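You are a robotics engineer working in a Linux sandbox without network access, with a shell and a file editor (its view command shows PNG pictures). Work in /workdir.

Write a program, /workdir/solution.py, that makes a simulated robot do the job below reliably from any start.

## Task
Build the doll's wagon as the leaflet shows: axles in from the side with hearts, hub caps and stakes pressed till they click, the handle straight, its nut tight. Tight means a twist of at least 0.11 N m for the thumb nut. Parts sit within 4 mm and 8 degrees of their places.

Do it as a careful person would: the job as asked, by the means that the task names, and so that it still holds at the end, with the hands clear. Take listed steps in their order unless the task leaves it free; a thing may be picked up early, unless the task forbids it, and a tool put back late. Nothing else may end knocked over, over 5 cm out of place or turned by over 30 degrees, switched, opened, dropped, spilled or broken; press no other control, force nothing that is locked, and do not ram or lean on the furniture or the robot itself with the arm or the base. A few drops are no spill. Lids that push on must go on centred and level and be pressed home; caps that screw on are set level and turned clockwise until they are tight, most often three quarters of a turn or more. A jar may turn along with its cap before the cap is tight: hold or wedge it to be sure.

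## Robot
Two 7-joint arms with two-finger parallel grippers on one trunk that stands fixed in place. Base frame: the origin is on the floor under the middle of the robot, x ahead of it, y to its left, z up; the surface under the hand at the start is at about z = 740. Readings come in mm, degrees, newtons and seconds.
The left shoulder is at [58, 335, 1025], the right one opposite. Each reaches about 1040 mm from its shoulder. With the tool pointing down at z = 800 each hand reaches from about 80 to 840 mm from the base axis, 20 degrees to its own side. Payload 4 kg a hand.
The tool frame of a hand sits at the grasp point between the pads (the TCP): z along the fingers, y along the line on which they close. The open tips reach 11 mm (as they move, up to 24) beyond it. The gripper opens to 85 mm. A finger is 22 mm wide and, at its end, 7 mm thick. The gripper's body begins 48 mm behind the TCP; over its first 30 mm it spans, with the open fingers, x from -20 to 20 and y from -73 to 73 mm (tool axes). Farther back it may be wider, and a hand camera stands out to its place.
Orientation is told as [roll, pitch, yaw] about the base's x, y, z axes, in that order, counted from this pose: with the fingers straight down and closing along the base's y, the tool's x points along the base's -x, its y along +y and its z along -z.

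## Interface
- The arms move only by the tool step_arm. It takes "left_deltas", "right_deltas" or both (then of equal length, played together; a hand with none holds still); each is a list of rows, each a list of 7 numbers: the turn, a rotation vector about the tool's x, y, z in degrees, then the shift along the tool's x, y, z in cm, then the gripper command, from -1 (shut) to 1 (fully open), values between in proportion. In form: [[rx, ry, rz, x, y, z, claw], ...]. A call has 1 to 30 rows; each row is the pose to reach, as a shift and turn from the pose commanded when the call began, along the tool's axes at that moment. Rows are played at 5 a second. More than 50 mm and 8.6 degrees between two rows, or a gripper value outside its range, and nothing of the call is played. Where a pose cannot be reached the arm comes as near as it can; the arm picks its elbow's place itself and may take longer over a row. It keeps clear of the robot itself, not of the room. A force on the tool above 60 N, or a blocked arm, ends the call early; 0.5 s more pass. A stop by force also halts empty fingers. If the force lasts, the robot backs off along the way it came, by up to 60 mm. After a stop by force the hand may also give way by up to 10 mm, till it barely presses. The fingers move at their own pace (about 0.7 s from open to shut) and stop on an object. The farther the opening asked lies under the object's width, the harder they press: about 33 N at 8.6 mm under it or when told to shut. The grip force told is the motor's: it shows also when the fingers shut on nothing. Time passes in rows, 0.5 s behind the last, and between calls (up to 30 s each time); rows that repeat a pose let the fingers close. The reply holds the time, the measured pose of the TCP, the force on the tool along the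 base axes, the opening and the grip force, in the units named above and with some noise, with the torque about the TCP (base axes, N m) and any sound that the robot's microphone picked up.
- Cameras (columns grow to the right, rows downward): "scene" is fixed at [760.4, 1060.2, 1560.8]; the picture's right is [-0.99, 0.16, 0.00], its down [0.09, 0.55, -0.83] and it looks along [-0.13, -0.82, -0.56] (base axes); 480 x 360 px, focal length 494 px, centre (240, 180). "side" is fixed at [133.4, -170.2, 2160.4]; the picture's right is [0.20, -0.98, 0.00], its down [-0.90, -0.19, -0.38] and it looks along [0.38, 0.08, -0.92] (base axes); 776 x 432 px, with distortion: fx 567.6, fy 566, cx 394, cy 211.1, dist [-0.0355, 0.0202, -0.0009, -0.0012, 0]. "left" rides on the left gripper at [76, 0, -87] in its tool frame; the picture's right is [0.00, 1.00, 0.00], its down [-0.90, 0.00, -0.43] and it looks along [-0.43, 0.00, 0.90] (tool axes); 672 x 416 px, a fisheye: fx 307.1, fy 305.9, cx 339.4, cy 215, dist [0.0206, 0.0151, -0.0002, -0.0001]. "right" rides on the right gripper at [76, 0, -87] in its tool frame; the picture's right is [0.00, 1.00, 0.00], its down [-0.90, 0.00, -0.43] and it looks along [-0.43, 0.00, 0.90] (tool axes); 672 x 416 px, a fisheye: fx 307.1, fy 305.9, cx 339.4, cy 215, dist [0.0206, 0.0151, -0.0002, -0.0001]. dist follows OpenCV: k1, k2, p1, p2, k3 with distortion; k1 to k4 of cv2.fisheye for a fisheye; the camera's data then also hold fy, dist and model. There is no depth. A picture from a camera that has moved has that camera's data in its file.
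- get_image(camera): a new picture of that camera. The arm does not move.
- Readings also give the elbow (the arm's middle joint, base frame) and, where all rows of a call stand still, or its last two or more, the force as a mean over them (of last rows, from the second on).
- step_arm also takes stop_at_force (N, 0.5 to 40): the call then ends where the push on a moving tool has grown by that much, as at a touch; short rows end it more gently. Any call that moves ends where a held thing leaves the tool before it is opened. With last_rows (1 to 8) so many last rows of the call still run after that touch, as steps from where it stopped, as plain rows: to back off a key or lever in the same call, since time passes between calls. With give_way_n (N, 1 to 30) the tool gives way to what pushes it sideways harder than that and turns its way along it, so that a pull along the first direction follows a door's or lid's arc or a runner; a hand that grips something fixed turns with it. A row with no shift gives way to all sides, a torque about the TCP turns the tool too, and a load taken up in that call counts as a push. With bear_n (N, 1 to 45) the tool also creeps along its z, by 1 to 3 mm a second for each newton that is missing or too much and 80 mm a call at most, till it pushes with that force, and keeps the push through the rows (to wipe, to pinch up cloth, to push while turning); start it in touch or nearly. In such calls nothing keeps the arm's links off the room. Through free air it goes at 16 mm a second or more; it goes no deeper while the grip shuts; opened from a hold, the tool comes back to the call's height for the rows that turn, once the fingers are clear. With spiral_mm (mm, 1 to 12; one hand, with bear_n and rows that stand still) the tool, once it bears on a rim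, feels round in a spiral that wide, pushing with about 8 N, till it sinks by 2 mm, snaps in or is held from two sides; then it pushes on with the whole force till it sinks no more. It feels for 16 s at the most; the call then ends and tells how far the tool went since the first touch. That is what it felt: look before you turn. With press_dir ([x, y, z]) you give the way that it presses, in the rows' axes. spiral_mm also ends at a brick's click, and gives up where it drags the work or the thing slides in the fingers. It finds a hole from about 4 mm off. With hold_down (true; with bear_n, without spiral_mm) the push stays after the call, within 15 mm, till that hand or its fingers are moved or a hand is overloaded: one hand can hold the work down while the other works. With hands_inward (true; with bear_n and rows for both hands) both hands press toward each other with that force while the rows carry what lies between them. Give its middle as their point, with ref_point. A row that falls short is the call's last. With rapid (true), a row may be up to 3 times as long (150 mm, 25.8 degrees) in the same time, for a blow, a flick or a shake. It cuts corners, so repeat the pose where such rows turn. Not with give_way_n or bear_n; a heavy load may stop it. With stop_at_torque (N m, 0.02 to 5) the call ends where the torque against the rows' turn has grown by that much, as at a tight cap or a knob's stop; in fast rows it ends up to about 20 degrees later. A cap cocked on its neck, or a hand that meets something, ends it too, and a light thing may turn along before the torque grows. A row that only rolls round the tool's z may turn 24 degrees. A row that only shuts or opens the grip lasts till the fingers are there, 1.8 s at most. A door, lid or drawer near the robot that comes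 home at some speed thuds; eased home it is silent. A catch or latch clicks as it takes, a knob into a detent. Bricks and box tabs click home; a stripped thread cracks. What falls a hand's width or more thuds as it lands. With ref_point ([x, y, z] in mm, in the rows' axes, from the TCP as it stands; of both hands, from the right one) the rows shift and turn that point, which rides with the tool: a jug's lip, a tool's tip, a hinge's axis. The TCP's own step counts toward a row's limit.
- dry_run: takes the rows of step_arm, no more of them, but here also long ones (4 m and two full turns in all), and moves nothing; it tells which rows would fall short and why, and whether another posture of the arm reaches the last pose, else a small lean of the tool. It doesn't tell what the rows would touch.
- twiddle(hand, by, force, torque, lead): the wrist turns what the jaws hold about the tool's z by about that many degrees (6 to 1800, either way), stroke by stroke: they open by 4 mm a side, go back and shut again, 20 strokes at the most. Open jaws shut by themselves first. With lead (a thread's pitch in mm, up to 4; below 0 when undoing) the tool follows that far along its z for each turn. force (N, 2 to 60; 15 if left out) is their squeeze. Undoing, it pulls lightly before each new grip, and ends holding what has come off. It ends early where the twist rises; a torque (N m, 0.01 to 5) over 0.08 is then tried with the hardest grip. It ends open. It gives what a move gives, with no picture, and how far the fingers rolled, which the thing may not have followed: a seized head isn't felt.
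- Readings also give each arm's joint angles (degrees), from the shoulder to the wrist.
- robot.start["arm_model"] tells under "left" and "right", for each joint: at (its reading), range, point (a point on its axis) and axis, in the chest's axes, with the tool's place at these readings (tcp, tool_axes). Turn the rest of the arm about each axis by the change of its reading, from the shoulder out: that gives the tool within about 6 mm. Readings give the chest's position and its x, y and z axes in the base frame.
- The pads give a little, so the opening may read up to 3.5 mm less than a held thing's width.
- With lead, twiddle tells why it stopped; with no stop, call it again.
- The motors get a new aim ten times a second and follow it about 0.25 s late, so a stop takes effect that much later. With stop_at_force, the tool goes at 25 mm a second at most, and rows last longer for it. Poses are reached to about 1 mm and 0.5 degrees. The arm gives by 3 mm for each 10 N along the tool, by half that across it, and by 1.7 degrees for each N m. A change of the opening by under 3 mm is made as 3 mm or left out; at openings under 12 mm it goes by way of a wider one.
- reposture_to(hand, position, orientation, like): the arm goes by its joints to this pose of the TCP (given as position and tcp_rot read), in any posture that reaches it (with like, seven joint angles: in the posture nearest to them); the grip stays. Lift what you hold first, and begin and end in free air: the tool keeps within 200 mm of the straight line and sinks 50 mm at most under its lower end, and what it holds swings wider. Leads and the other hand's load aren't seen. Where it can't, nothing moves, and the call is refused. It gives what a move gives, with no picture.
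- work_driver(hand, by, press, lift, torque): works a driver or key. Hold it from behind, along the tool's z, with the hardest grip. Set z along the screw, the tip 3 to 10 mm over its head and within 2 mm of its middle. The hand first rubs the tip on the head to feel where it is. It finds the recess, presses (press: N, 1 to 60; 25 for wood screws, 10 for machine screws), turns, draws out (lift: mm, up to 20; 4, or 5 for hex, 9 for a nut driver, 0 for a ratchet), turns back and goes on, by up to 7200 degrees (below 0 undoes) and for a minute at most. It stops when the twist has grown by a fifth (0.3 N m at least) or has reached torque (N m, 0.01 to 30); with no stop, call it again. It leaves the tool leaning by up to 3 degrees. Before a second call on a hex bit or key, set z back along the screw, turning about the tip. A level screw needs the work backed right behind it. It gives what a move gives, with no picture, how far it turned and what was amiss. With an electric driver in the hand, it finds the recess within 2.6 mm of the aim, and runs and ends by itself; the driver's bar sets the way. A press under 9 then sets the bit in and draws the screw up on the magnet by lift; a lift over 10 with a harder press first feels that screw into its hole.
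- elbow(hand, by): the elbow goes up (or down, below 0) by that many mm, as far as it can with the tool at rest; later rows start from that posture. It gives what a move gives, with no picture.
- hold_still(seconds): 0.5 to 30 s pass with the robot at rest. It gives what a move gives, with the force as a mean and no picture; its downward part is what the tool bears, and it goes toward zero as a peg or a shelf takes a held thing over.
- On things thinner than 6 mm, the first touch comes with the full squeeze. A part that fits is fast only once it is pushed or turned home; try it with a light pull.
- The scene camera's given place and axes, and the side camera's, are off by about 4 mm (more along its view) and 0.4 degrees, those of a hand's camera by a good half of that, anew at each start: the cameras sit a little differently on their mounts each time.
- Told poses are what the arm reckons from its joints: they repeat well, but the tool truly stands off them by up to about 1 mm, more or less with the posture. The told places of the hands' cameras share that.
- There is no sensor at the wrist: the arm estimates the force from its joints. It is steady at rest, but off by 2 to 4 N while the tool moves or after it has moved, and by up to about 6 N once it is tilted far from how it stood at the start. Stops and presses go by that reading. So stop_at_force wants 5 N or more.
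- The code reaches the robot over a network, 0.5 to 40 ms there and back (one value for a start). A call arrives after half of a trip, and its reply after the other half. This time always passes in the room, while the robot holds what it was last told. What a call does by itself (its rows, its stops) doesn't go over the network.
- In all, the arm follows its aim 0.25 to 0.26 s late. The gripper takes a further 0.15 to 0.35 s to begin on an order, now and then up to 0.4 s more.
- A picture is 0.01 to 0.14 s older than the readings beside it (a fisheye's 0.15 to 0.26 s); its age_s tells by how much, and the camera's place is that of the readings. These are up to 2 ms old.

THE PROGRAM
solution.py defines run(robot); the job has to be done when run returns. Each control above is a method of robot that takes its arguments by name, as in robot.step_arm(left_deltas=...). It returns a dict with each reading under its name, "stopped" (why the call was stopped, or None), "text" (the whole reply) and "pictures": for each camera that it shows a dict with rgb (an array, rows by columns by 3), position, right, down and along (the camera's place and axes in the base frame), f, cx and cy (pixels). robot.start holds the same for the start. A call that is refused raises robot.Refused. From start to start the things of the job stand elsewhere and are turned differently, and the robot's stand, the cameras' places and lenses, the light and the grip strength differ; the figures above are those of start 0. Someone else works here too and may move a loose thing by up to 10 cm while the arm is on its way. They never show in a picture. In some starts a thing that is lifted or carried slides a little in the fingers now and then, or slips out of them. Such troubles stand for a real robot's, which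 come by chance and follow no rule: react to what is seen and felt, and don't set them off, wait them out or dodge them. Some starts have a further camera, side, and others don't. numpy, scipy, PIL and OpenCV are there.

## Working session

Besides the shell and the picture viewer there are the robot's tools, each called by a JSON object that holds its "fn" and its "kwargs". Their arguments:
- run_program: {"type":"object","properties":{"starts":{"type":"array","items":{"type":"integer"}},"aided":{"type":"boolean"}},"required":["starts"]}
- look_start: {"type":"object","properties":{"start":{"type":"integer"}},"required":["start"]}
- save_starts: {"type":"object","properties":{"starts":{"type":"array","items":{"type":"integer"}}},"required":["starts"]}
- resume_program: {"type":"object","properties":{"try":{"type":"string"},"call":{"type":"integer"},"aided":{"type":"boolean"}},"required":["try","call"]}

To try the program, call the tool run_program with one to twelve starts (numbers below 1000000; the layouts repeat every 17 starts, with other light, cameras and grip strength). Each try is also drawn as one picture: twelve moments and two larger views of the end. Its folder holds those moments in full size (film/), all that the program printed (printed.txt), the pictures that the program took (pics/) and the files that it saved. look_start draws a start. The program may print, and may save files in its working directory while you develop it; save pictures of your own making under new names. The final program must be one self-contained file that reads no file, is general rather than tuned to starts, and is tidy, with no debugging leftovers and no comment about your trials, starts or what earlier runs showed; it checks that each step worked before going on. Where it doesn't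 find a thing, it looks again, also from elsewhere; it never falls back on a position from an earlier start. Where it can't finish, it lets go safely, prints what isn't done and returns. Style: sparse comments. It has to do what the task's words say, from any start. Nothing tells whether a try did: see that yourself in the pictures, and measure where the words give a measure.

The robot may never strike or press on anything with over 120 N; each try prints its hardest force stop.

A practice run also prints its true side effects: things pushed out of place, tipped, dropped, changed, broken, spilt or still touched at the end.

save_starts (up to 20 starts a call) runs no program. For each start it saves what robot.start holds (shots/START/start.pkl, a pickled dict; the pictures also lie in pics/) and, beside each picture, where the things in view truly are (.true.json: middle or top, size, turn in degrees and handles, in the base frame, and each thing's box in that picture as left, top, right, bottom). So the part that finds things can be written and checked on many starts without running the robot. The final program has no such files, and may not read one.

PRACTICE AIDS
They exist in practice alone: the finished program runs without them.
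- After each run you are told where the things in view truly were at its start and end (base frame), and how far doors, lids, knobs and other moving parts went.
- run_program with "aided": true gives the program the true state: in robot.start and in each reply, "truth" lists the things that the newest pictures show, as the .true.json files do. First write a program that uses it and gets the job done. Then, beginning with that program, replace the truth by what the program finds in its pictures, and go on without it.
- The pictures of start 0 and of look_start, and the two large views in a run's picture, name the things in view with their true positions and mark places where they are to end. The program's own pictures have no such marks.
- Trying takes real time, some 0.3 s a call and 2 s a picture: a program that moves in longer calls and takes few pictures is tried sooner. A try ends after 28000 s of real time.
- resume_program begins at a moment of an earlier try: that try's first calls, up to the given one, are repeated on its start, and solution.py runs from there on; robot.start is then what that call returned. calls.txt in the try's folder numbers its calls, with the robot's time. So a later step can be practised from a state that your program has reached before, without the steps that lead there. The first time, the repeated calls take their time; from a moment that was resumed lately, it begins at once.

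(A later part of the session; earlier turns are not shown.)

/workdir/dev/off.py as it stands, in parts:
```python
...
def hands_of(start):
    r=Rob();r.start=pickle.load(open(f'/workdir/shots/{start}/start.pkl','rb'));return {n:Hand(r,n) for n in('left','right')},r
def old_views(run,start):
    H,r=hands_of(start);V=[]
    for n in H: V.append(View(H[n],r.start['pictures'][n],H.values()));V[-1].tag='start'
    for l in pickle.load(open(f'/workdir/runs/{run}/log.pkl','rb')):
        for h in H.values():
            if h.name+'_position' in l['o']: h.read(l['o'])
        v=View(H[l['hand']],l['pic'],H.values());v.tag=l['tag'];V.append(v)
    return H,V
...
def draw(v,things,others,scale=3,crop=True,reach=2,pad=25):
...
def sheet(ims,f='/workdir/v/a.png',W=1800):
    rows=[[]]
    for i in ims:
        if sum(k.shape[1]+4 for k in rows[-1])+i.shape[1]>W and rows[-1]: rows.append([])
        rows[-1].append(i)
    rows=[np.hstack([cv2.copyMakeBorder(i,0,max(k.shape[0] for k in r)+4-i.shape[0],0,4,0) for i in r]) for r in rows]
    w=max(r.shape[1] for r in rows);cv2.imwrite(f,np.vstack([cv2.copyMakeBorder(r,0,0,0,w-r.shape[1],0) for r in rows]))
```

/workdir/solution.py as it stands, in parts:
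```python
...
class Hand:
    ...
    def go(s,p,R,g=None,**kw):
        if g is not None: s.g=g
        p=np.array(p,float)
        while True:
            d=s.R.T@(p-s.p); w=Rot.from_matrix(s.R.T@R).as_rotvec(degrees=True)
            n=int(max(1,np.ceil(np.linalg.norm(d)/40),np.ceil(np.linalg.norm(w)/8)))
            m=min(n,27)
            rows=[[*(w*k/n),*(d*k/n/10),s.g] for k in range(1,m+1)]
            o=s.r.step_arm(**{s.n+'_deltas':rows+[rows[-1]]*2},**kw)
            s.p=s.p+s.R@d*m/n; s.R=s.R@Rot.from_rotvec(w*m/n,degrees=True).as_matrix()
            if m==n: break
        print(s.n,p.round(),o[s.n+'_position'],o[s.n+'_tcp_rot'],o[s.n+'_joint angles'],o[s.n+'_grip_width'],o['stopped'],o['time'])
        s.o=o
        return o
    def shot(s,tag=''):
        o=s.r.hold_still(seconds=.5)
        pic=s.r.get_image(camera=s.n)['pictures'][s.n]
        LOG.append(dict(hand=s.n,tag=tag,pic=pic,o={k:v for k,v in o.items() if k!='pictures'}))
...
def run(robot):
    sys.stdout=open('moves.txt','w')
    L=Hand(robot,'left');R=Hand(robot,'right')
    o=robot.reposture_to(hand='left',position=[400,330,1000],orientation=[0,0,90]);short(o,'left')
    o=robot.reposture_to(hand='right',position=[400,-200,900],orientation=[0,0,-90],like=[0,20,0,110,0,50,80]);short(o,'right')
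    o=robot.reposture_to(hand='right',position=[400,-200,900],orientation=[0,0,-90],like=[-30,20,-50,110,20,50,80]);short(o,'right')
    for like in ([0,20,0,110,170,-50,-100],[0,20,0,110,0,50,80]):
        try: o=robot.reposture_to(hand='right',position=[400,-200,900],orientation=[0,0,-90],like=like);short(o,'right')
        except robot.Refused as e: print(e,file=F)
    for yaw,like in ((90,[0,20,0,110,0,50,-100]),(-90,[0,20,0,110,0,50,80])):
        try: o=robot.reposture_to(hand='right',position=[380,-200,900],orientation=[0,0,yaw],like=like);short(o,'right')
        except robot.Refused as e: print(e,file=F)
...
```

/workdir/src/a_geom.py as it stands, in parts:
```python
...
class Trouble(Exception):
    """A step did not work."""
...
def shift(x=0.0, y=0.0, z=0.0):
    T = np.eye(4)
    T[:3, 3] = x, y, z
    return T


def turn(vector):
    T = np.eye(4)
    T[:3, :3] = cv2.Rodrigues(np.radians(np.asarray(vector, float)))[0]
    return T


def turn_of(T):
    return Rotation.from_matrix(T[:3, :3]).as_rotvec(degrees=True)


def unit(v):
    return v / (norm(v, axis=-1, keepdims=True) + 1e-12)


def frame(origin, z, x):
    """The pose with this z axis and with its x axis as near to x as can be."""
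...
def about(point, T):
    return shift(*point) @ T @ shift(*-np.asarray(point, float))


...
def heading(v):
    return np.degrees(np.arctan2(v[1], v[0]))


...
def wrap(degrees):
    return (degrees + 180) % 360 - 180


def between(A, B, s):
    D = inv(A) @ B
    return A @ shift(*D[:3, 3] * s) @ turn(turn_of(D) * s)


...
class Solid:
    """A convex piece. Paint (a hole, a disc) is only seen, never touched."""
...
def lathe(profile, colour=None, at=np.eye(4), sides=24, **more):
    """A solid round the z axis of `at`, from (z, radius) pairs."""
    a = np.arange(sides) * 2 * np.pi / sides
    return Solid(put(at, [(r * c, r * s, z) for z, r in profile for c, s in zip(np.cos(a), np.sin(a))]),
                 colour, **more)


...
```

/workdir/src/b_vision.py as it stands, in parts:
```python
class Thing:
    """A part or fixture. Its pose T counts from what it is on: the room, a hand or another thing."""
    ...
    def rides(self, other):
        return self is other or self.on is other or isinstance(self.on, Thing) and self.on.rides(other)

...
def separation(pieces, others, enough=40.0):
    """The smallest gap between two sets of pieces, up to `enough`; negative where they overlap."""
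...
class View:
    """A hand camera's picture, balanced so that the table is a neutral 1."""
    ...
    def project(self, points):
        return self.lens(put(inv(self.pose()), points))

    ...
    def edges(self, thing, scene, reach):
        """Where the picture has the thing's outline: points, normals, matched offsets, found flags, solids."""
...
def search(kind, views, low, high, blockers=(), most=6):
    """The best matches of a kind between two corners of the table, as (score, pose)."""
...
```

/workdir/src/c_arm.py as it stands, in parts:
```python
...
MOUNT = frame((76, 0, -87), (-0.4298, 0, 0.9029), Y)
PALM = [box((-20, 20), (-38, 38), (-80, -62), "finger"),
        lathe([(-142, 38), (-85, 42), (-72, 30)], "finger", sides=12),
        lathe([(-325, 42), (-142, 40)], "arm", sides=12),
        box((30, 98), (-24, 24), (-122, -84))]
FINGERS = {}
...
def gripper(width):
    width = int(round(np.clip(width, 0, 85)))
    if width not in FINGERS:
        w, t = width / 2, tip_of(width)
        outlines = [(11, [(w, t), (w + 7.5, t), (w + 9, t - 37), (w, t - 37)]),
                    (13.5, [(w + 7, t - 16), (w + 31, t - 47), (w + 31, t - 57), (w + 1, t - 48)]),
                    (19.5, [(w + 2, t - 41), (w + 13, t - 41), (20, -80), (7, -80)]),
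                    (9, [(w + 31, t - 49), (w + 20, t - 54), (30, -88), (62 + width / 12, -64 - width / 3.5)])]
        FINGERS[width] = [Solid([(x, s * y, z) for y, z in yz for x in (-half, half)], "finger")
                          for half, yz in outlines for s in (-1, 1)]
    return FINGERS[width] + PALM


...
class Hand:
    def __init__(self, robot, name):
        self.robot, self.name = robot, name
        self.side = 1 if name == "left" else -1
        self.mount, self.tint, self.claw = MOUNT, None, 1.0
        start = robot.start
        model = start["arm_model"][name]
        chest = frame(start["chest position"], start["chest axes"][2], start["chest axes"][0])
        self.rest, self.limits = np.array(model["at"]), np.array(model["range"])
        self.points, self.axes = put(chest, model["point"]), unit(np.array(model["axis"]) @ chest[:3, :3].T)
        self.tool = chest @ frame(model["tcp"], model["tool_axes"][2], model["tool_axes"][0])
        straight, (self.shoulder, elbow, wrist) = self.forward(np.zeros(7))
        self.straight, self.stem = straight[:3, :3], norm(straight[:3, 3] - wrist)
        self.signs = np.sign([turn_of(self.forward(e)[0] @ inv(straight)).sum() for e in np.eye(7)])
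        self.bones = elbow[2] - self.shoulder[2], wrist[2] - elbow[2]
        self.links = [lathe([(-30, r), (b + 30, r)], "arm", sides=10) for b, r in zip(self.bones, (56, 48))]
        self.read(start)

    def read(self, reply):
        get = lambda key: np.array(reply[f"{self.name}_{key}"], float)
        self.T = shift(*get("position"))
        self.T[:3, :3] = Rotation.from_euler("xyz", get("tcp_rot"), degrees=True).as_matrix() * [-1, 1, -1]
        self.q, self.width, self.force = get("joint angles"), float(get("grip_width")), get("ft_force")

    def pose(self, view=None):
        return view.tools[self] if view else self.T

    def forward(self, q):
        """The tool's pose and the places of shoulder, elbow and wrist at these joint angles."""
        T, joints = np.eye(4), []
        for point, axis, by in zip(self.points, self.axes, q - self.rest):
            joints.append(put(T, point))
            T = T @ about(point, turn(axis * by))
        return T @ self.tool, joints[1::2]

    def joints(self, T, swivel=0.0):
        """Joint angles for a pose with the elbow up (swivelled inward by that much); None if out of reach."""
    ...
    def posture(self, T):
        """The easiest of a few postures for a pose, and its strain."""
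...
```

View /workdir/v/a.png

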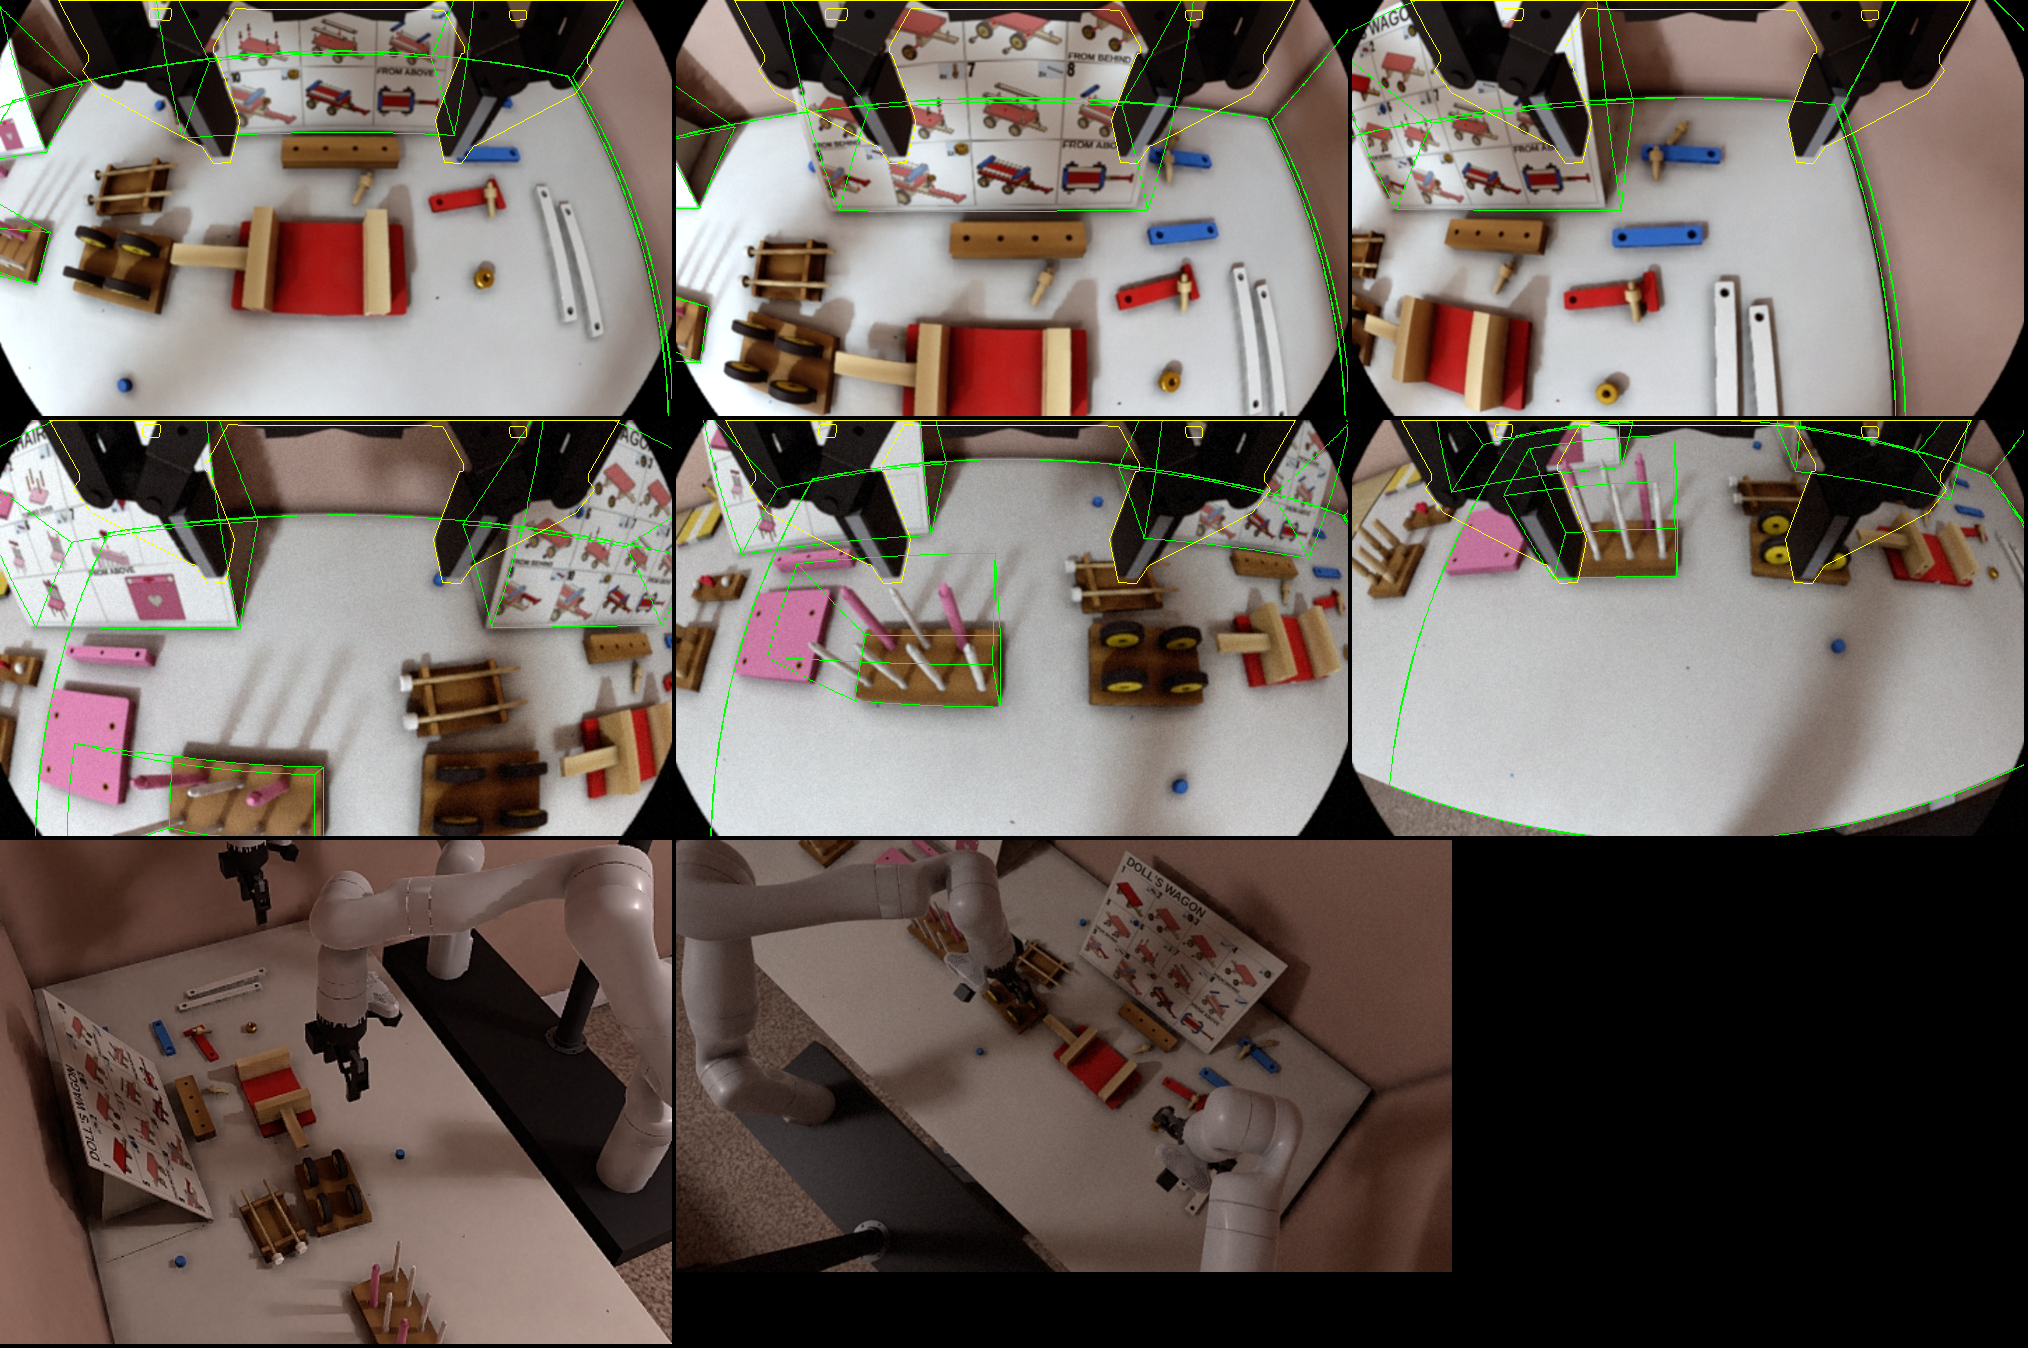

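```bash
cd /workdir; python3 - <<'E'
s=open('src/c_arm.py').read()
s=s.replace('''        lathe([(-142, 38), (-85, 42), (-72, 30)], "finger", sides=12),
        lathe([(-325, 42), (-142, 40)], "arm", sides=12),
        box((30, 98), (-24, 24), (-122, -84))]''','''        lathe([(-142, 42), (-85, 44), (-72, 30)], "finger", sides=12),
        lathe([(-340, 48), (-142, 46)], "arm", sides=12),
        Solid([(x, y, z) for x, z in ((56, -88), (94, -70), (110, -104), (95, -190), (40, -205), (40, -130))
               for y in (-32, 32)])]''')
s=s.replace("(w + 7, t - 16)","(w + 8, t - 25)")
s=s.replace("""        self.robot, self.name = robot, name
""","""        self.name = name
""").replace("def __init__(self, robot, name):","def __init__(self, start, name):").replace("        start = robot.start\n","")
s=s.replace("self.mount, self.tint, self.claw = MOUNT, None, 1.0","self.mount, self.tint, self.claw, self.busy = MOUNT, None, 1.0, False")
open('src/c_arm.py','w').write(s)
s=open('dev/off.py').read().replace("Hand(r,n)","Hand(r.start,n)");open('dev/off.py','w').write(s)
E
cat > src/d_rig.py <<'E'


def pointing(yaw, tilt=0.0):
    """The tool pointing down, turned by yaw and tilted with its camera side up."""
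    return turn(Z * yaw) @ turn(Y * (180 + tilt))


def eased(count):
    """Shares of a way for its rows: evenly spaced but for a gentle start and end."""
    pace = np.minimum(np.minimum(np.arange(count + 3) + 1, np.arange(count + 3)[::-1] + 1) / 2.5, 1)
    return np.cumsum(pace) / pace.sum()


def rows_for(A, B, step=38.0):
    return int(max(norm(B[:3, 3] - A[:3, 3]) / step, norm(turn_of(inv(A) @ B)) / min(7.0, step / 2))) + 1


TOP = Thing("table", shift(), solids=[box((180, 1100), (-1000, 1500), (TABLE - 40, TABLE))])
TRUNK = Thing("trunk", shift(), solids=[box((-200, 150), (-480, 480), (0, 830)), box((-200, 90), (-90, 90), (0, 1700))])


def furniture(block):
    """The walls, the leaflets and the chair kit, which stand round the four-hole block."""
    leaflets = [Solid([(x, y, z) for x, z in ((42, 0), (183, 265), (245, 0)) for y in ys], "paper")
                for ys in ((-180, 252), (588, 1020))]
    return Thing("room", shift(*block.T[:3, 3]), solids=leaflets + [
        box((-900, 400), (-900, -535), (-700, 1500)), box((250, 600), (-900, 1500), (-700, 1500)),
        box((-220, -120), (476, 666), (0, 160), "rods"), box((-230, 42), (600, 1100), (0, 30))])


class Rig:
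    """The two arms in the room: moving without touching, and looking."""

    def __init__(self, robot):
        self.robot = robot
        self.hands = self.left, self.right = [Hand(robot.start, name) for name in ("left", "right")]
        self.things, self.fixed = [], [TRUNK]

    def call(self, control, **arguments):
        reply = getattr(self.robot, control)(**arguments)
        if control != "get_image":
            for hand in self.hands:
                hand.read(reply)
        return reply

    def other(self, hand):
        return self.right if hand is self.left else self.left

    def load(self, hand):
        return [t for t in self.things if t.rides(hand)]

    def obstacles(self, hand, skip=()):
        """What the hand has to miss; an idle other hand does not count, as it can be parked."""
        pieces = [p for t in self.things + self.fixed if not any(t.rides(s) for s in (hand, *skip)) for p in t.pieces()]
        return pieces + (self.other(hand).pieces() if self.other(hand).busy else [])

    def cost(self, hand, T, width, obstacles):
        """How bad it is for the hand to be at T; infinite if it cannot be."""
        q, strain = hand.posture(T)
        if strain >= 1:
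            return np.inf
        pieces = hand.pieces(T, width, q)
        gap = separation(pieces, obstacles, 10)
        return np.inf if gap < 1 or separation(pieces, TOP.pieces(), 1) < 0.5 else strain + 3 / gap - 0.3

    def play(self, hand, poses, **options):
        for first in range(0, len(poses), 23):
            steps = [inv(hand.T) @ T for T in poses[first:first + 23]]
            rows = [[*map(float, turn_of(D)), *map(float, D[:3, 3] / 10), hand.claw] for D in steps]
            reply = self.call("step_arm", **{hand.name + "_deltas": rows}, **options)
            if reply["stopped"]:
                break
        return reply

    def line(self, hand, T, step=25.0, **options):
        """Goes straight to T; returns why it stopped short, if it did."""
        start = hand.T
        return self.play(hand, [between(start, T, s) for s in eased(rows_for(start, T, step))], **options)["stopped"]

    def settle(self, hand, T):
        """Goes straight to T and takes out what error is left."""
        for step in (20, 5, 5):
            if self.line(hand, T, step):
                raise Trouble("the arm was stopped")
            if norm(hand.T[:3, 3] - T[:3, 3]) < 0.6:
                break

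    def grip(self, hand, width):
        hand.claw = float(np.clip(width / 42.5 - 1, -1, 1))
        self.play(hand, [hand.T] * 3)

    def leg(self, hand, A, qa, B, qb, steady):
        """Poses and postures from A to B: by the joints, or `steady`, turning only about the vertical."""
        if steady:
            rough = (qb - qa) @ (hand.signs * [1, 0, 0, 0, 0, 0, -1])
            yaw = rough + wrap(heading(B[:3, 1]) - heading(A[:3, 1]) - rough)
            unturned = about(B[:3, 3], turn(-Z * yaw)) @ B
            count = rows_for(A, unturned, 30) + int(abs(yaw) / 6.5)
            poses = [between(A, unturned, s) for s in eased(count)]
            poses = [about(T[:3, 3], turn(Z * yaw * s)) @ T for T, s in zip(poses, eased(count))]
            postures = [hand.joints(T) for T in poses]
            if any(hand.strain(q) > 1.1 for q in postures) or abs(np.diff([qa, *postures], axis=0))[:, 6].max() > 90:
                return None
            return poses, postures
        rough = [hand.forward(qa + (qb - qa) * s)[0] for s in np.linspace(0, 1, 9)]
        count = int(max(rows_for(a, b, 38 / 10) for a, b in zip(rough, rough[1:])) * 0.8) + 1
        count = max(count, int(max(norm(turn_of(inv(a) @ b)) for a, b in zip(rough, rough[1:])) * 8 / 7) + 1)
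        postures = [qa + (qb - qa) * s for s in eased(count)]
        return [hand.forward(q)[0] for q in postures[:-1]] + [B], postures

    def raised(self, hand, T, height):
        """A pose over T, drawn in toward the shoulder as far as need be, and its posture."""
        inward = unit((hand.shoulder - T[:3, 3]) * [1, 1, 0])
        for pull in (0, 50, 100, 160, -60):
            above = shift(*inward * pull + Z * height) @ T
            q, strain = hand.posture(above)
            if strain < 1:
                return above, q
        return None

    def way(self, hand, T, steady, obstacles):
        """The legs of the first clear way to T, or None."""
        start, goal = (hand.T, hand.q), (T, hand.posture(T)[0])
        load = [(s, inv(hand.T) @ P) for t in self.load(hand) for s, P in t.pieces()]
        width = max(hand.width, 42.5 * (hand.claw + 1))

        def gap(P, q):
            return separation(hand.pieces(P, width, q) + [(s, P @ G) for s, G in load], obstacles, 20)

        ends = [(gap(P, q) - 1.5, P[:3, 3]) for P, q in (start, goal)]
        home = shift(470, 140 * hand.side, 1010) @ pointing(heading(-T[:3, 0]))
        routes = [[]] + [[self.raised(hand, P, h) for P, h in ((hand.T, a), (T, b)) if h]
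                         for a, b in ((60, 0), (0, 60), (60, 60), (130, 0), (0, 130), (130, 130), (220, 220))]
        routes += [route[:1] + [self.raised(hand, home, 0)] + route[1:] for route in ([], routes[3], routes[6])]
        for route in routes:
            if any(stop is None for stop in route):
                continue
            stops = [start, *route, goal]
            legs = [self.leg(hand, *a, *b, steady) for a, b in zip(stops, stops[1:])]
            if all(legs) and all(gap(P, q) >= min(18, *(g + 0.2 * norm(P[:3, 3] - p) for g, p in ends))
                                 for leg in legs for P, q in zip(*leg)):
                return legs
        return None

    def travel(self, hand, T, steady=False):
        other = self.other(hand)
        q = hand.posture(T)[0]
        if q is None:
            raise Trouble("a place is out of reach")
        obstacles = self.obstacles(hand) + TOP.pieces()
        near = not other.busy and separation(hand.pieces(T, 85, q), other.pieces(), 130) < 130
        legs = None if near else self.way(hand, T, steady, obstacles + other.pieces())
        if legs is None and not other.busy:
            self.park(other)
            legs = self.way(hand, T, steady, obstacles + other.pieces())
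        if legs is None:
            raise Trouble("no clear way")
        for poses, postures in legs:
            for part in np.array_split(np.arange(len(poses)), (len(poses) + 21) // 22):
                stopped = self.play(hand, [poses[i] for i in part])["stopped"]
                if stopped:
                    raise Trouble(f"stopped on the way: {stopped}")
                if abs(hand.q - postures[part[-1]]).max() > 15:
                    self.reposture(hand, poses[part[-1]], postures[part[-1]])

    def reposture(self, hand, T, q):
        angles = Rotation.from_matrix(T[:3, :3] * [-1, 1, -1]).as_euler("xyz", degrees=True)
        try:
            self.call("reposture_to", hand=hand.name, position=T[:3, 3].tolist(), orientation=angles.tolist(),
                      like=q.tolist())
        except self.robot.Refused:
            pass

    def park(self, hand):
        spot = shift(340, 350 * hand.side, 990)
        if norm(hand.T[:3, 3] - spot[:3, 3]) > 20:
            yaw = np.clip(hand.side * heading(-hand.T[:3, 0]) % 360, 40, 300)
            other = self.other(hand)
            busy, other.busy = other.busy, True
            try:
                self.travel(hand, spot @ pointing(hand.side * yaw), steady=False)
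            finally:
                other.busy = busy

    def look(self, hand):
        self.call("hold_still", seconds=0.5)
        return View(hand, self.call("get_image", camera=hand.name)["pictures"][hand.name], self.hands)

    def look_at(self, hand, point, distance, stances):
        """Looks at a point from the first of the (yaw, tilt) stances that the arm can take with ease."""
        obstacles, best = self.obstacles(hand), (np.inf, None)
        for rank, (yaw, tilt) in enumerate(stances):
            T = pointing(yaw, tilt)
            T = shift(*point - put(T @ MOUNT, (0, -0.05 * distance, distance))) @ T
            q, strain = hand.posture(T)
            if strain < 1 and strain + rank / 20 < best[0]:
                if separation(hand.pieces(T, 85, q), obstacles + TOP.pieces(), 15) >= 15:
                    best = strain + rank / 20, T
        if best[1] is None:
            return None
        self.travel(hand, best[1])
        return self.look(hand)

    def scene(self):
        return self.things + self.fixed[1:]
E
cat > src/e_find.py <<'E'


# ---------------------------------------------------------------- finding the parts

KIT = {"body": 1, "rack": 1, "cradle": 1, "long rail": 2, "short rail": 2, "handle": 1, "nut": 1, "cap": 2, "stake": 4}
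FLATS = ("long rail", "short rail", "handle")
TALL = ("body", "wheel", "axle", "rack", "cradle", "block", "room")


class Finder(Rig):
    def of(self, kind):
        return [t for t in self.things if t.kind == kind]

    def candidates(self, kind, views, low, high, skip=None):
        """New things of a kind that the views show in an area, where no known thing lies, the best first."""
        known = [t for t in self.scene() if t is not skip]
        rivals = [p for t in known if kind != "stake" or t.kind not in FLATS for p in t.pieces()]
        for score, T in search(kind, views, low, high, [t for t in known if t.kind in TALL], most=25):
            thing = Thing(kind, T)
            if score > 0.3 and separation(thing.pieces(), rivals, 1) > -4:
                rivals += thing.pieces()
                yield thing

    def sweep(self, hand, middle):
        """Pictures of the hand's half of the table from above."""
        s = hand.side
        places = [(430, 360 * s, 20), (770, 350 * s, 20), (680, 110 * s, 40), (420, 110 * s, 100)]
        stances = [(turned, tilt) for tilt in (15, 5, -8, -20) for turned in (0, 25, -20, 50)]
        views = [self.look_at(hand, np.array([x, middle + y, TABLE]), 340, [((yaw + a) * s, b) for a, b in stances])
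                 for x, y, yaw in places]
        return [v for v in views if v]

    def survey(self):
        views = [View(h, self.robot.start["pictures"][h.name], self.hands) for h in self.hands]
        views += [self.look_at(h, np.array([680, 110 * h.side - 60, TABLE]), 380, [(30 * h.side, 0)]) for h in self.hands]
        block = next(self.candidates("block", views, (620, -400), (860, 250)), None)
        if block is None:
            raise Trouble("the work place is not in view")
        fit([block], views, [])
        self.things.append(block)
        self.fixed.append(furniture(block))
        middle = block.T[1, 3]
        views += self.sweep(self.left, middle) + self.sweep(self.right, middle)
        self.low, self.high = np.array([230, middle - 520]), np.array([970, middle + 560])
        for kind, count in KIT.items():
            for thing in itertools.islice(self.candidates(kind, views, self.low, self.high), count):
                self.things.append(thing)
                self.things += [Thing(k, thing.T @ T) for k, T in CONTENTS.get(kind, [])]
        if any(len(self.of(kind)) < count for kind, count in KIT.items()):
            raise Trouble("not all parts were found")
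        self.body = self.of("body")[0]
        marks = [t for t in self.things if t.kind in ("body", "block", "cap", *FLATS)]
        for hand in (self.right, self.left):
            s = hand.side
            for yaw, tilt in ((110, -15), (190, 30), (260, -10)):
                stances = [(s * (yaw + a), tilt * b) for b in (1, 0.5, 0) for a in (0, -25, 25)]
                views.append(self.look_at(hand, self.body.middle() + (-30, 30 * s, 0), 230, stances))
            views = [v for v in views if v]
            fit(marks, [v for v in views[2:] if v.hand is hand], self.scene(), (9, 9, 0.5, 0, 0, 5), tune=True)
        for thing in self.things:
            near = sorted(views[2:], key=lambda v: norm(v.pose()[:2, 3] - thing.middle()[:2]))[:6]
            fit([thing], near, self.scene(), FREE if thing.kind == "stake" else FLAT)
        return views
E
cat > dev/wrap.py <<'E'


# ================= development wrapper
import pickle, time, traceback, os, glob
np.set_printoptions(precision=1, suppress=True, linewidth=200)
_log = open('log.txt', 'w', buffering=1)
_N = [0, 0.0, 0]
def log(*a): print(f'[{_N[0]} {_N[1]:.0f}s]', *a, file=_log)
def _show(T): return f'{T[:3,3]} z{(T[:3,2]*57.3)} x{(T[:3,0]*57.3)}'
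_call = Rig.call
def _logged(self, control, **k):
    _N[0] += 1
    try: r = _call(self, control, **k)
    except Exception as e:
        log('   REFUSED', control, e); raise
    if control != 'get_image':
        _N[1] = r['time']
        n = k.get('hand') or ('left' if 'left_deltas' in k else 'right' if 'right_deltas' in k else None)
        if n:
            h = self.left if n == 'left' else self.right
            extra = {a: np.round(b, 2).tolist() if not isinstance(b, str) else b for a, b in k.items() if a not in ('hand', 'position', 'orientation', 'like') and 'deltas' not in a}
            known = set(self.__dict__.setdefault('_keys', list(r)))
            more = {a: b for a, b in r.items() if a not in known and 'joints allow' not in a}
            log('   ', control[:5], n[0], len(k.get(n + '_deltas', ())), h.T[:3, 3], 'w', round(h.width, 1), 'F', h.force, 'q', h.q.round().astype(int), extra or '', more or '', r['stopped'] or '')
    self.reply = r
    return r
Rig.call = _logged
def _draw(v, things, others):
    U = []
    for t in things:
        P, out, tg, found, idx = v.edges(t, [p for o in others if o is not t for p in o.pieces(v)], 2)
        uv = v.project(put(t.pose(v), P)); U.append(np.c_[uv, found & (abs(tg - (uv * out).sum(1)) < 1.3)])
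    U = np.vstack(U); im = cv2.resize(np.clip(v.rgb[..., ::-1] * 190, 0, 255).astype(np.uint8), None, fx=2, fy=2, interpolation=cv2.INTER_CUBIC)
    for x, y, ok in U: cv2.circle(im, (int((x + .5) * 32 - 8), int((y + .5) * 32 - 8)), 14, (0, 255, 0) if ok else (255, 0, 255), -1, cv2.LINE_AA, 4)
    return im[::-1, ::-1]
_fit = fit
def fit(things, views, others, *a, **k):
    before = [t.T for t in things]; q = _fit(things, views, others, *a, **k); _N[2] += 1
    if k.get('tune'):
        D = inv(MOUNT) @ views[0].hand.mount; log('mount', views[0].hand.name, D[:3, 3].round(2), np.round(turn_of(D), 2).tolist(), q.mean().round(2))
    else:
        for t, B, s in zip(things, before, q):
            log(f'fit#{_N[2]}', t.kind, 'on', getattr(t.on, 'name', getattr(t.on, 'kind', '-')), f'q={s:.2f}', 'moved', put(t.T, t.centre) - put(B, t.centre), turn_of(t.T @ inv(B)), 'at', t.middle())
        if len(views) < 4:
            os.makedirs('fits', exist_ok=True)
            for i, v in enumerate(views): cv2.imwrite(f'fits/{_N[2]:03d}_{i}.jpg', _draw(v, things, others))
    return q
def mark(job, name):
    d = {k: v for k, v in job.__dict__.items() if k not in ('robot', 'reply')}
    log('MARK', name, 'real', round(time.time() - _t0))
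    class P(pickle.Pickler):
        def persistent_id(s, o):
            if isinstance(o, Solid):
                for k, v in SHAPES.items():
                    if o in v: return ('s', k, v.index(o))
                return None
            if isinstance(o, type) and o in (Thing, Hand, Solid): return ('c', o.__name__)
            if isinstance(o, list):
                for k, v in SHAPES.items():
                    if o is v: return ('l', k)
        def reducer_override(s, o):
            if type(o) in (Thing, Hand, Solid): return object.__new__, (type(o),), o.__dict__
            return NotImplemented
    with open(f'mark_{name}.pkl', 'wb') as f: P(f).dump((d, _N))
def restore(job, robot, path):
    class U(pickle.Unpickler):
        def persistent_load(s, p): return globals()[p[1]] if p[0] == 'c' else SHAPES[p[1]] if p[0] == 'l' else SHAPES[p[1]][p[2]]
    d, n = U(open(path, 'rb')).load(); job.__dict__.update(d); job.robot = robot; _N[:] = n
    return job
_t0 = time.time()
E
cat > build.sh <<'E'
#!/bin/bash
# build.sh [experiment]: dev build with wrapper, or the final file
cd /workdir
if [ -n "$1" ]; then cat src/[a-y]_*.py dev/wrap.py "$1" > solution.py; else cat src/[a-z]_*.py > solution.py; fi
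python3 -m py_compile solution.py && wc -l solution.py
E
chmod +x build.sh; cat > dev/x1.py <<'E'
def run(robot):
    try:
        job=Finder(robot);V=job.survey();mark(job,'survey')
        for h in job.hands:
            t=Thing('body',job.body.T);t.T=t.T.copy();_fit([t],[v for v in V[2:] if v.hand is h],[],(9,9,3,0,0,5));print(h.name,t.middle(),end=' ')
        print('time',_N[1],'calls',_N[0],'real',time.time()-_t0,time.process_time())
    except Exception: print(traceback.format_exc()[-600:])
E
./build.sh dev/x1.py
```

```text
944 solution.py
```

{"fn": "run_program", "kwargs": {"starts": [0,15,7], "aided": true}}

```text
start 0: the program ran to its end; ended at 74 s after 40 calls; force stops 0; side effects: none; picture: runs/006_start0/film.png
truly, at the start (base frame, mm): doll wagon body middle [614.0, -65.0, 768.0], turned 93.0 degrees; wagon axle middle [657.0, 260.0, 761.0], turned -174.0 degrees; wagon wheel middle [468.0, 244.0, 774.0], turned -74.0 degrees; wagon wheel middle [491.0, 168.0, 774.0], turned -74.0 degrees; wagon axle middle [701.0, 264.0, 761.0], turned -174.0 degrees; wagon wheel middle [522.0, 260.0, 774.0], turned -74.0 degrees; wagon wheel middle [544.0, 183.0, 774.0], turned -74.0 degrees; long side rail middle [481.0, -10.0, 745.0], turned 82.0 degrees; short end rail middle [764.0, -351.0, 745.0], turned 170.0 degrees; long side rail middle [535.0, -422.0, 745.0], turned 41.0 degrees; short end rail middle [796.0, -465.0, 745.0], turned 66.0 degrees; wagon handle middle [627.0, -285.0, 744.0], turned -21.0 degrees; hub cap middle [792.0, 281.0, 746.0], turned -40.0 degrees; hub cap middle [789.0, 204.0, 746.0], turned 96.0 degrees; corner stake middle [659.0, 120.0, 748.0], turned -23.0 degrees; corner stake middle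 [495.0, -133.0, 748.0], turned -82.0 degrees
truly, at the end (base frame, mm): doll wagon body middle [614.0, -65.0, 768.0], turned 93.0 degrees; wagon axle middle [657.0, 260.0, 761.0], turned -174.0 degrees; wagon wheel middle [468.0, 244.0, 774.0], turned -74.0 degrees; wagon wheel middle [491.0, 168.0, 774.0], turned -74.0 degrees; wagon axle middle [701.0, 264.0, 761.0], turned -174.0 degrees; wagon wheel middle [522.0, 260.0, 774.0], turned -74.0 degrees; wagon wheel middle [544.0, 183.0, 774.0], turned -74.0 degrees; long side rail middle [481.0, -10.0, 745.0], turned 82.0 degrees; short end rail middle [764.0, -351.0, 745.0], turned 170.0 degrees; long side rail middle [535.0, -422.0, 745.0], turned 41.0 degrees; short end rail middle [796.0, -465.0, 745.0], turned 66.0 degrees; wagon handle middle [627.0, -285.0, 744.0], turned -21.0 degrees; hub cap middle [792.0, 281.0, 746.0], turned -40.0 degrees; hub cap middle [789.0, 204.0, 746.0], turned 96.0 degrees; corner stake middle [659.0, 120.0, 748.0], turned -23.0 degrees; corner stake middle [495.0, -133.0, 748.0], turned -82.0 degrees
Traceback (most recent call last):
  File "solution.py", line 940, in run
    job=Finder(robot);V=job.survey();mark(job,'survey')
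                        ~~~~~~~~~~^^
  File "solution.py", line 854, in survey
    raise Trouble("not all parts were found")
<run_path>.Trouble: not all parts were found

start 15: the program ran to its end; ended at 62 s after 38 calls; force stops 0; side effects: none; picture: runs/006_start15/film.png
truly, at the start (base frame, mm): doll wagon body middle [643.0, 60.0, 768.0], turned 95.0 degrees; wagon axle middle [659.0, 331.0, 761.0], turned -178.0 degrees; wagon wheel middle [528.0, 437.0, 774.0], turned -107.0 degrees; wagon wheel middle [505.0, 361.0, 774.0], turned -107.0 degrees; wagon axle middle [703.0, 332.0, 761.0], turned -178.0 degrees; wagon wheel middle [582.0, 421.0, 774.0], turned -107.0 degrees; wagon wheel middle [559.0, 345.0, 774.0], turned -107.0 degrees; long side rail middle [865.0, -311.0, 745.0], turned -137.0 degrees; short end rail middle [670.0, -183.0, 745.0], turned -167.0 degrees; long side rail middle [450.0, -42.0, 745.0], turned -25.0 degrees; short end rail middle [473.0, -216.0, 745.0], turned 32.0 degrees; wagon handle middle [450.0, 163.0, 744.0], turned 132.0 degrees; hub cap middle [751.0, 222.0, 746.0], turned -136.0 degrees; hub cap middle [563.0, 249.0, 746.0], turned -100.0 degrees; corner stake middle [480.0, -9.0, 748.0], turned -153.0 degrees; corner stake middle [577.0, 231.0, 748.0], turned -84.0 degrees
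truly, at the end (base frame, mm): doll wagon body middle [643.0, 60.0, 768.0], turned 95.0 degrees; wagon axle middle [659.0, 331.0, 761.0], turned -178.0 degrees; wagon wheel middle [528.0, 437.0, 774.0], turned -107.0 degrees; wagon wheel middle [505.0, 361.0, 774.0], turned -107.0 degrees; wagon axle middle [703.0, 332.0, 761.0], turned -178.0 degrees; wagon wheel middle [582.0, 421.0, 774.0], turned -107.0 degrees; wagon wheel middle [559.0, 345.0, 774.0], turned -107.0 degrees; long side rail middle [865.0, -311.0, 745.0], turned -137.0 degrees; short end rail middle [670.0, -183.0, 745.0], turned -167.0 degrees; long side rail middle [450.0, -42.0, 745.0], turned -25.0 degrees; short end rail middle [473.0, -216.0, 745.0], turned 32.0 degrees; wagon handle middle [450.0, 163.0, 744.0], turned 132.0 degrees; hub cap middle [751.0, 222.0, 746.0], turned -136.0 degrees; hub cap middle [563.0, 249.0, 746.0], turned -100.0 degrees; corner stake middle [480.0, -9.0, 748.0], turned -153.0 degrees; corner stake middle [577.0, 231.0, 748.0], turned -84.0 degrees
Traceback (most recent call last):
  File "solution.py", line 940, in run
    job=Finder(robot);V=job.survey();mark(job,'survey')
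                        ~~~~~~~~~~^^
  File "solution.py", line 854, in survey
    raise Trouble("not all parts were found")
<run_path>.Trouble: not all parts were found

start 7: the program ran to its end; ended at 60 s after 37 calls; force stops 0; side effects: none; picture: runs/006_start7/film.png
truly, at the start (base frame, mm): doll wagon body middle [615.0, -187.0, 768.0], turned 84.0 degrees; wagon axle middle [617.0, 181.0, 761.0], turned 151.0 degrees; wagon wheel middle [440.0, 129.0, 774.0], turned -116.0 degrees; wagon wheel middle [404.0, 57.0, 774.0], turned -116.0 degrees; wagon axle middle [655.0, 159.0, 761.0], turned 151.0 degrees; wagon wheel middle [490.0, 104.0, 774.0], turned -116.0 degrees; wagon wheel middle [455.0, 32.0, 774.0], turned -116.0 degrees; long side rail middle [608.0, -408.0, 745.0], turned -9.0 degrees; short end rail middle [745.0, -374.0, 745.0], turned -95.0 degrees; long side rail middle [662.0, -603.0, 745.0], turned 105.0 degrees; short end rail middle [855.0, -483.0, 745.0], turned 36.0 degrees; wagon handle middle [406.0, -195.0, 744.0], turned -73.0 degrees; hub cap middle [517.0, -113.0, 746.0], turned -39.0 degrees; hub cap middle [737.0, 255.0, 746.0], turned 3.0 degrees; corner stake middle [702.0, -2.0, 748.0], turned -15.0 degrees; corner stake middle [497.0, -259.0, 748.0], turned -80.0 degrees
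truly, at the end (base frame, mm): doll wagon body middle [615.0, -187.0, 768.0], turned 84.0 degrees; wagon axle middle [617.0, 181.0, 761.0], turned 151.0 degrees; wagon wheel middle [440.0, 129.0, 774.0], turned -116.0 degrees; wagon wheel middle [404.0, 57.0, 774.0], turned -116.0 degrees; wagon axle middle [655.0, 159.0, 761.0], turned 151.0 degrees; wagon wheel middle [490.0, 104.0, 774.0], turned -116.0 degrees; wagon wheel middle [455.0, 32.0, 774.0], turned -116.0 degrees; long side rail middle [608.0, -408.0, 745.0], turned -9.0 degrees; short end rail middle [745.0, -374.0, 745.0], turned -95.0 degrees; long side rail middle [662.0, -603.0, 745.0], turned 105.0 degrees; short end rail middle [855.0, -483.0, 745.0], turned 36.0 degrees; wagon handle middle [406.0, -195.0, 744.0], turned -73.0 degrees; hub cap middle [517.0, -113.0, 746.0], turned -39.0 degrees; hub cap middle [737.0, 255.0, 746.0], turned 3.0 degrees; corner stake middle [702.0, -2.0, 748.0], turned -15.0 degrees; corner stake middle [497.0, -259.0, 748.0], turned -80.0 degrees
Traceback (most recent call last):
  File "solution.py", line 940, in run
    job=Finder(robot);V=job.survey();mark(job,'survey')
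                        ~~~~~~~~~~^^
  File "solution.py", line 854, in survey
    raise Trouble("not all parts were found")
<run_path>.Trouble: not all parts were found
```

```bash
cd /workdir; cut -c1-170 runs/006_start0/log.txt | head -30; cd dev; cat >> off.py <<'E'
def pic_views(run,start):
    H,r=hands_of(start);V=[]
    for f in sorted(glob.glob(f'/workdir/runs/{run}/pics/*_left.json')+glob.glob(f'/workdir/runs/{run}/pics/*_right.json')):
        p=json.load(open(f));p['rgb']=cv2.imread(f[:-4]+'png')[...,::-1];h=H[f[:-5].split('_')[-1]]
        h.T=frame(p['position'],p['along'],p['right'])@inv(MOUNT);h.q=None;V.append(View(h,p,[h]))
    return H,V
E
cat > t6.py <<'E'
from off import *
H,V=pic_views('006_start0',0)
f=Finder.__new__(Finder);f.things=[];f.fixed=[TRUNK]
b=next(f.candidates('block',V,(620,-400),(860,250)));f.things.append(b);f.fixed.append(furniture(b));print(b.T)
for k,n in KIT.items():
    c=list(itertools.islice(f.candidates(k,V,(230,-607),(970,473)),n));print(k,[t.middle() for t in c]);f.things+=c
sheet([draw(v,f.things,f.scene(),1,False)[::2,::2] for v in V],W=1400)
E
python3 t6.py
```

```text
[1 4s]     step_ r 16 [ 474.  -232.  1009.3] w 85.2 F [1.1 1.3 0.7] q [  3  20 -19  90  10  73  61]   
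[2 8s]     step_ r 16 [ 409.7 -303.9 1002.1] w 85.2 F [ 1.1  0.1 -0.8] q [  7  10   0 104   4  68 -28]   
[3 11s]     step_ r 16 [ 339.9 -349.9  989.8] w 85.2 F [0.4 0.5 0.8] q [   6    0   10  118    0   62 -116]   
[4 15s]     step_ l 13 [ 619.    14.9 1004.4] w 85.2 F [0.4 1.3 1.5] q [ 23  54 -26  33  21  96 114]   
[5 16s]     repos l 0 [ 619.1   14.5 1004.9] w 85.2 F [-1.4  1.9  0.5] q [ 29  52  -2  34   2  95 120]   
[8 22s]     step_ l 17 [340.9 351.4 988.5] w 85.2 F [-1.3  1.5  0.7] q [ -2   0   3 118   0  62 145]   
[9 26s]     step_ r 21 [ 507.2 -266.8 1021.6] w 85.2 F [-1.2 -0.3 -0.4] q [ 4 21 -8 85  5 74  3]   
[10 31s]     step_ r 21 [ 619.7 -134.9 1003.9] w 85.2 F [-0.8 -0.8  0.1] q [  5  46 -36  52  25  88 117]   
[11 33s]     repos r 0 [ 619.3 -135.  1004.1] w 85.2 F [-0.5 -0.7  0. ] q [ 18  42  -2  53   2  85 130]   
[13 34s] fit#1 block on - q=0.94 moved [-0.3 -0.9 -0. ] [ 0. -0.  0.] at [743.7 -88.9 750.1]
[14 37s]     step_ l 8 [434.4 275.  973.5] w 85.2 F [-0.1  2.   0.4] q [  0  21   0  96 -11  74 140]   
[17 41s]     step_ l 11 [689.9 231.6 957.6] w 85.2 F [-0.1  0.2  0.9] q [ 11  44   1  57   3  72 149]   
[20 46s]     step_ r 14 [ 340.2 -350.6  990.3] w 85.2 F [ 1.7 -0.5 -1.5] q [ -4   0   1 117   0  63 145]   
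[21 49s]     step_ l 14 [679.1  27.7 972.4] w 85.2 F [0.1 2.2 0.8] q [ 21  55   5  35 -18  86  72]   
[24 53s]     step_ l 12 [419.2  26.4 974. ] w 85.2 F [-1.   2.  -0.4] q [ 39  19   8 100 -17  52  58]   
[27 56s]     step_ r 8 [ 432.1 -454.9  973.9] w 85.2 F [-0.1  1.2  0.8] q [-18  23  13  94 -15  76 145]   
[30 60s]     step_ r 12 [ 709.2 -377.6  957.4] w 85.2 F [-0.2 -0.9 -0.8] q [  2  47  10  51  -2  76 139]   
[33 64s]     step_ r 11 [ 679.  -205.5  973.6] w 85.2 F [ 0.5 -1.7 -1.8] q [  8  47  10  51 -22  83  92]   
[36 69s]     step_ l 14 [339.6 350.3 991.1] w 85.2 F [ 0.   0.5 -0.1] q [ 14  -1  19 118   0  62  84]   
[37 70s]     repos l 0 [339.7 350.1 989.8] w 85.2 F [-0.2  0.6 -0.1] q [ 15   0  19 118   0  62  84]   
[38 73s]     step_ r 12 [ 418.9 -205.3  973. ] w 85.2 F [ 1.1 -1.4 -0.2] q [ 14  11   7 111 -19  55  84]   
[[  1.   0.   0. 744.]
 [  0.   1.   0. -86.]
 [  0.   0.   1. 740.]
 [  0.   0.   0.   1.]]
body [array([614.74, -65.02, 767.9 ])]
rack [array([508., 211., 748.])]
cradle [array([680. , 263. , 751.5])]
long rail [array([482.,  -9., 745.]), array([ 534., -421.,  745.])]
short rail [array([ 720., -343.,  745.])]
handle [array([ 608. , -277. ,  744.5])]
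nut [array([ 492. , -197. ,  747.1])]
cap [array([ 736. , -345. ,  746.4]), array([ 716. , -343. ,  746.4])]
stake [array([684.03,  28.99, 747.46]), array([660.  , 119.03, 747.46]), array([ 497.97, -135.01,  747.46]), array([701.97,  27.  , 747.46])]
```

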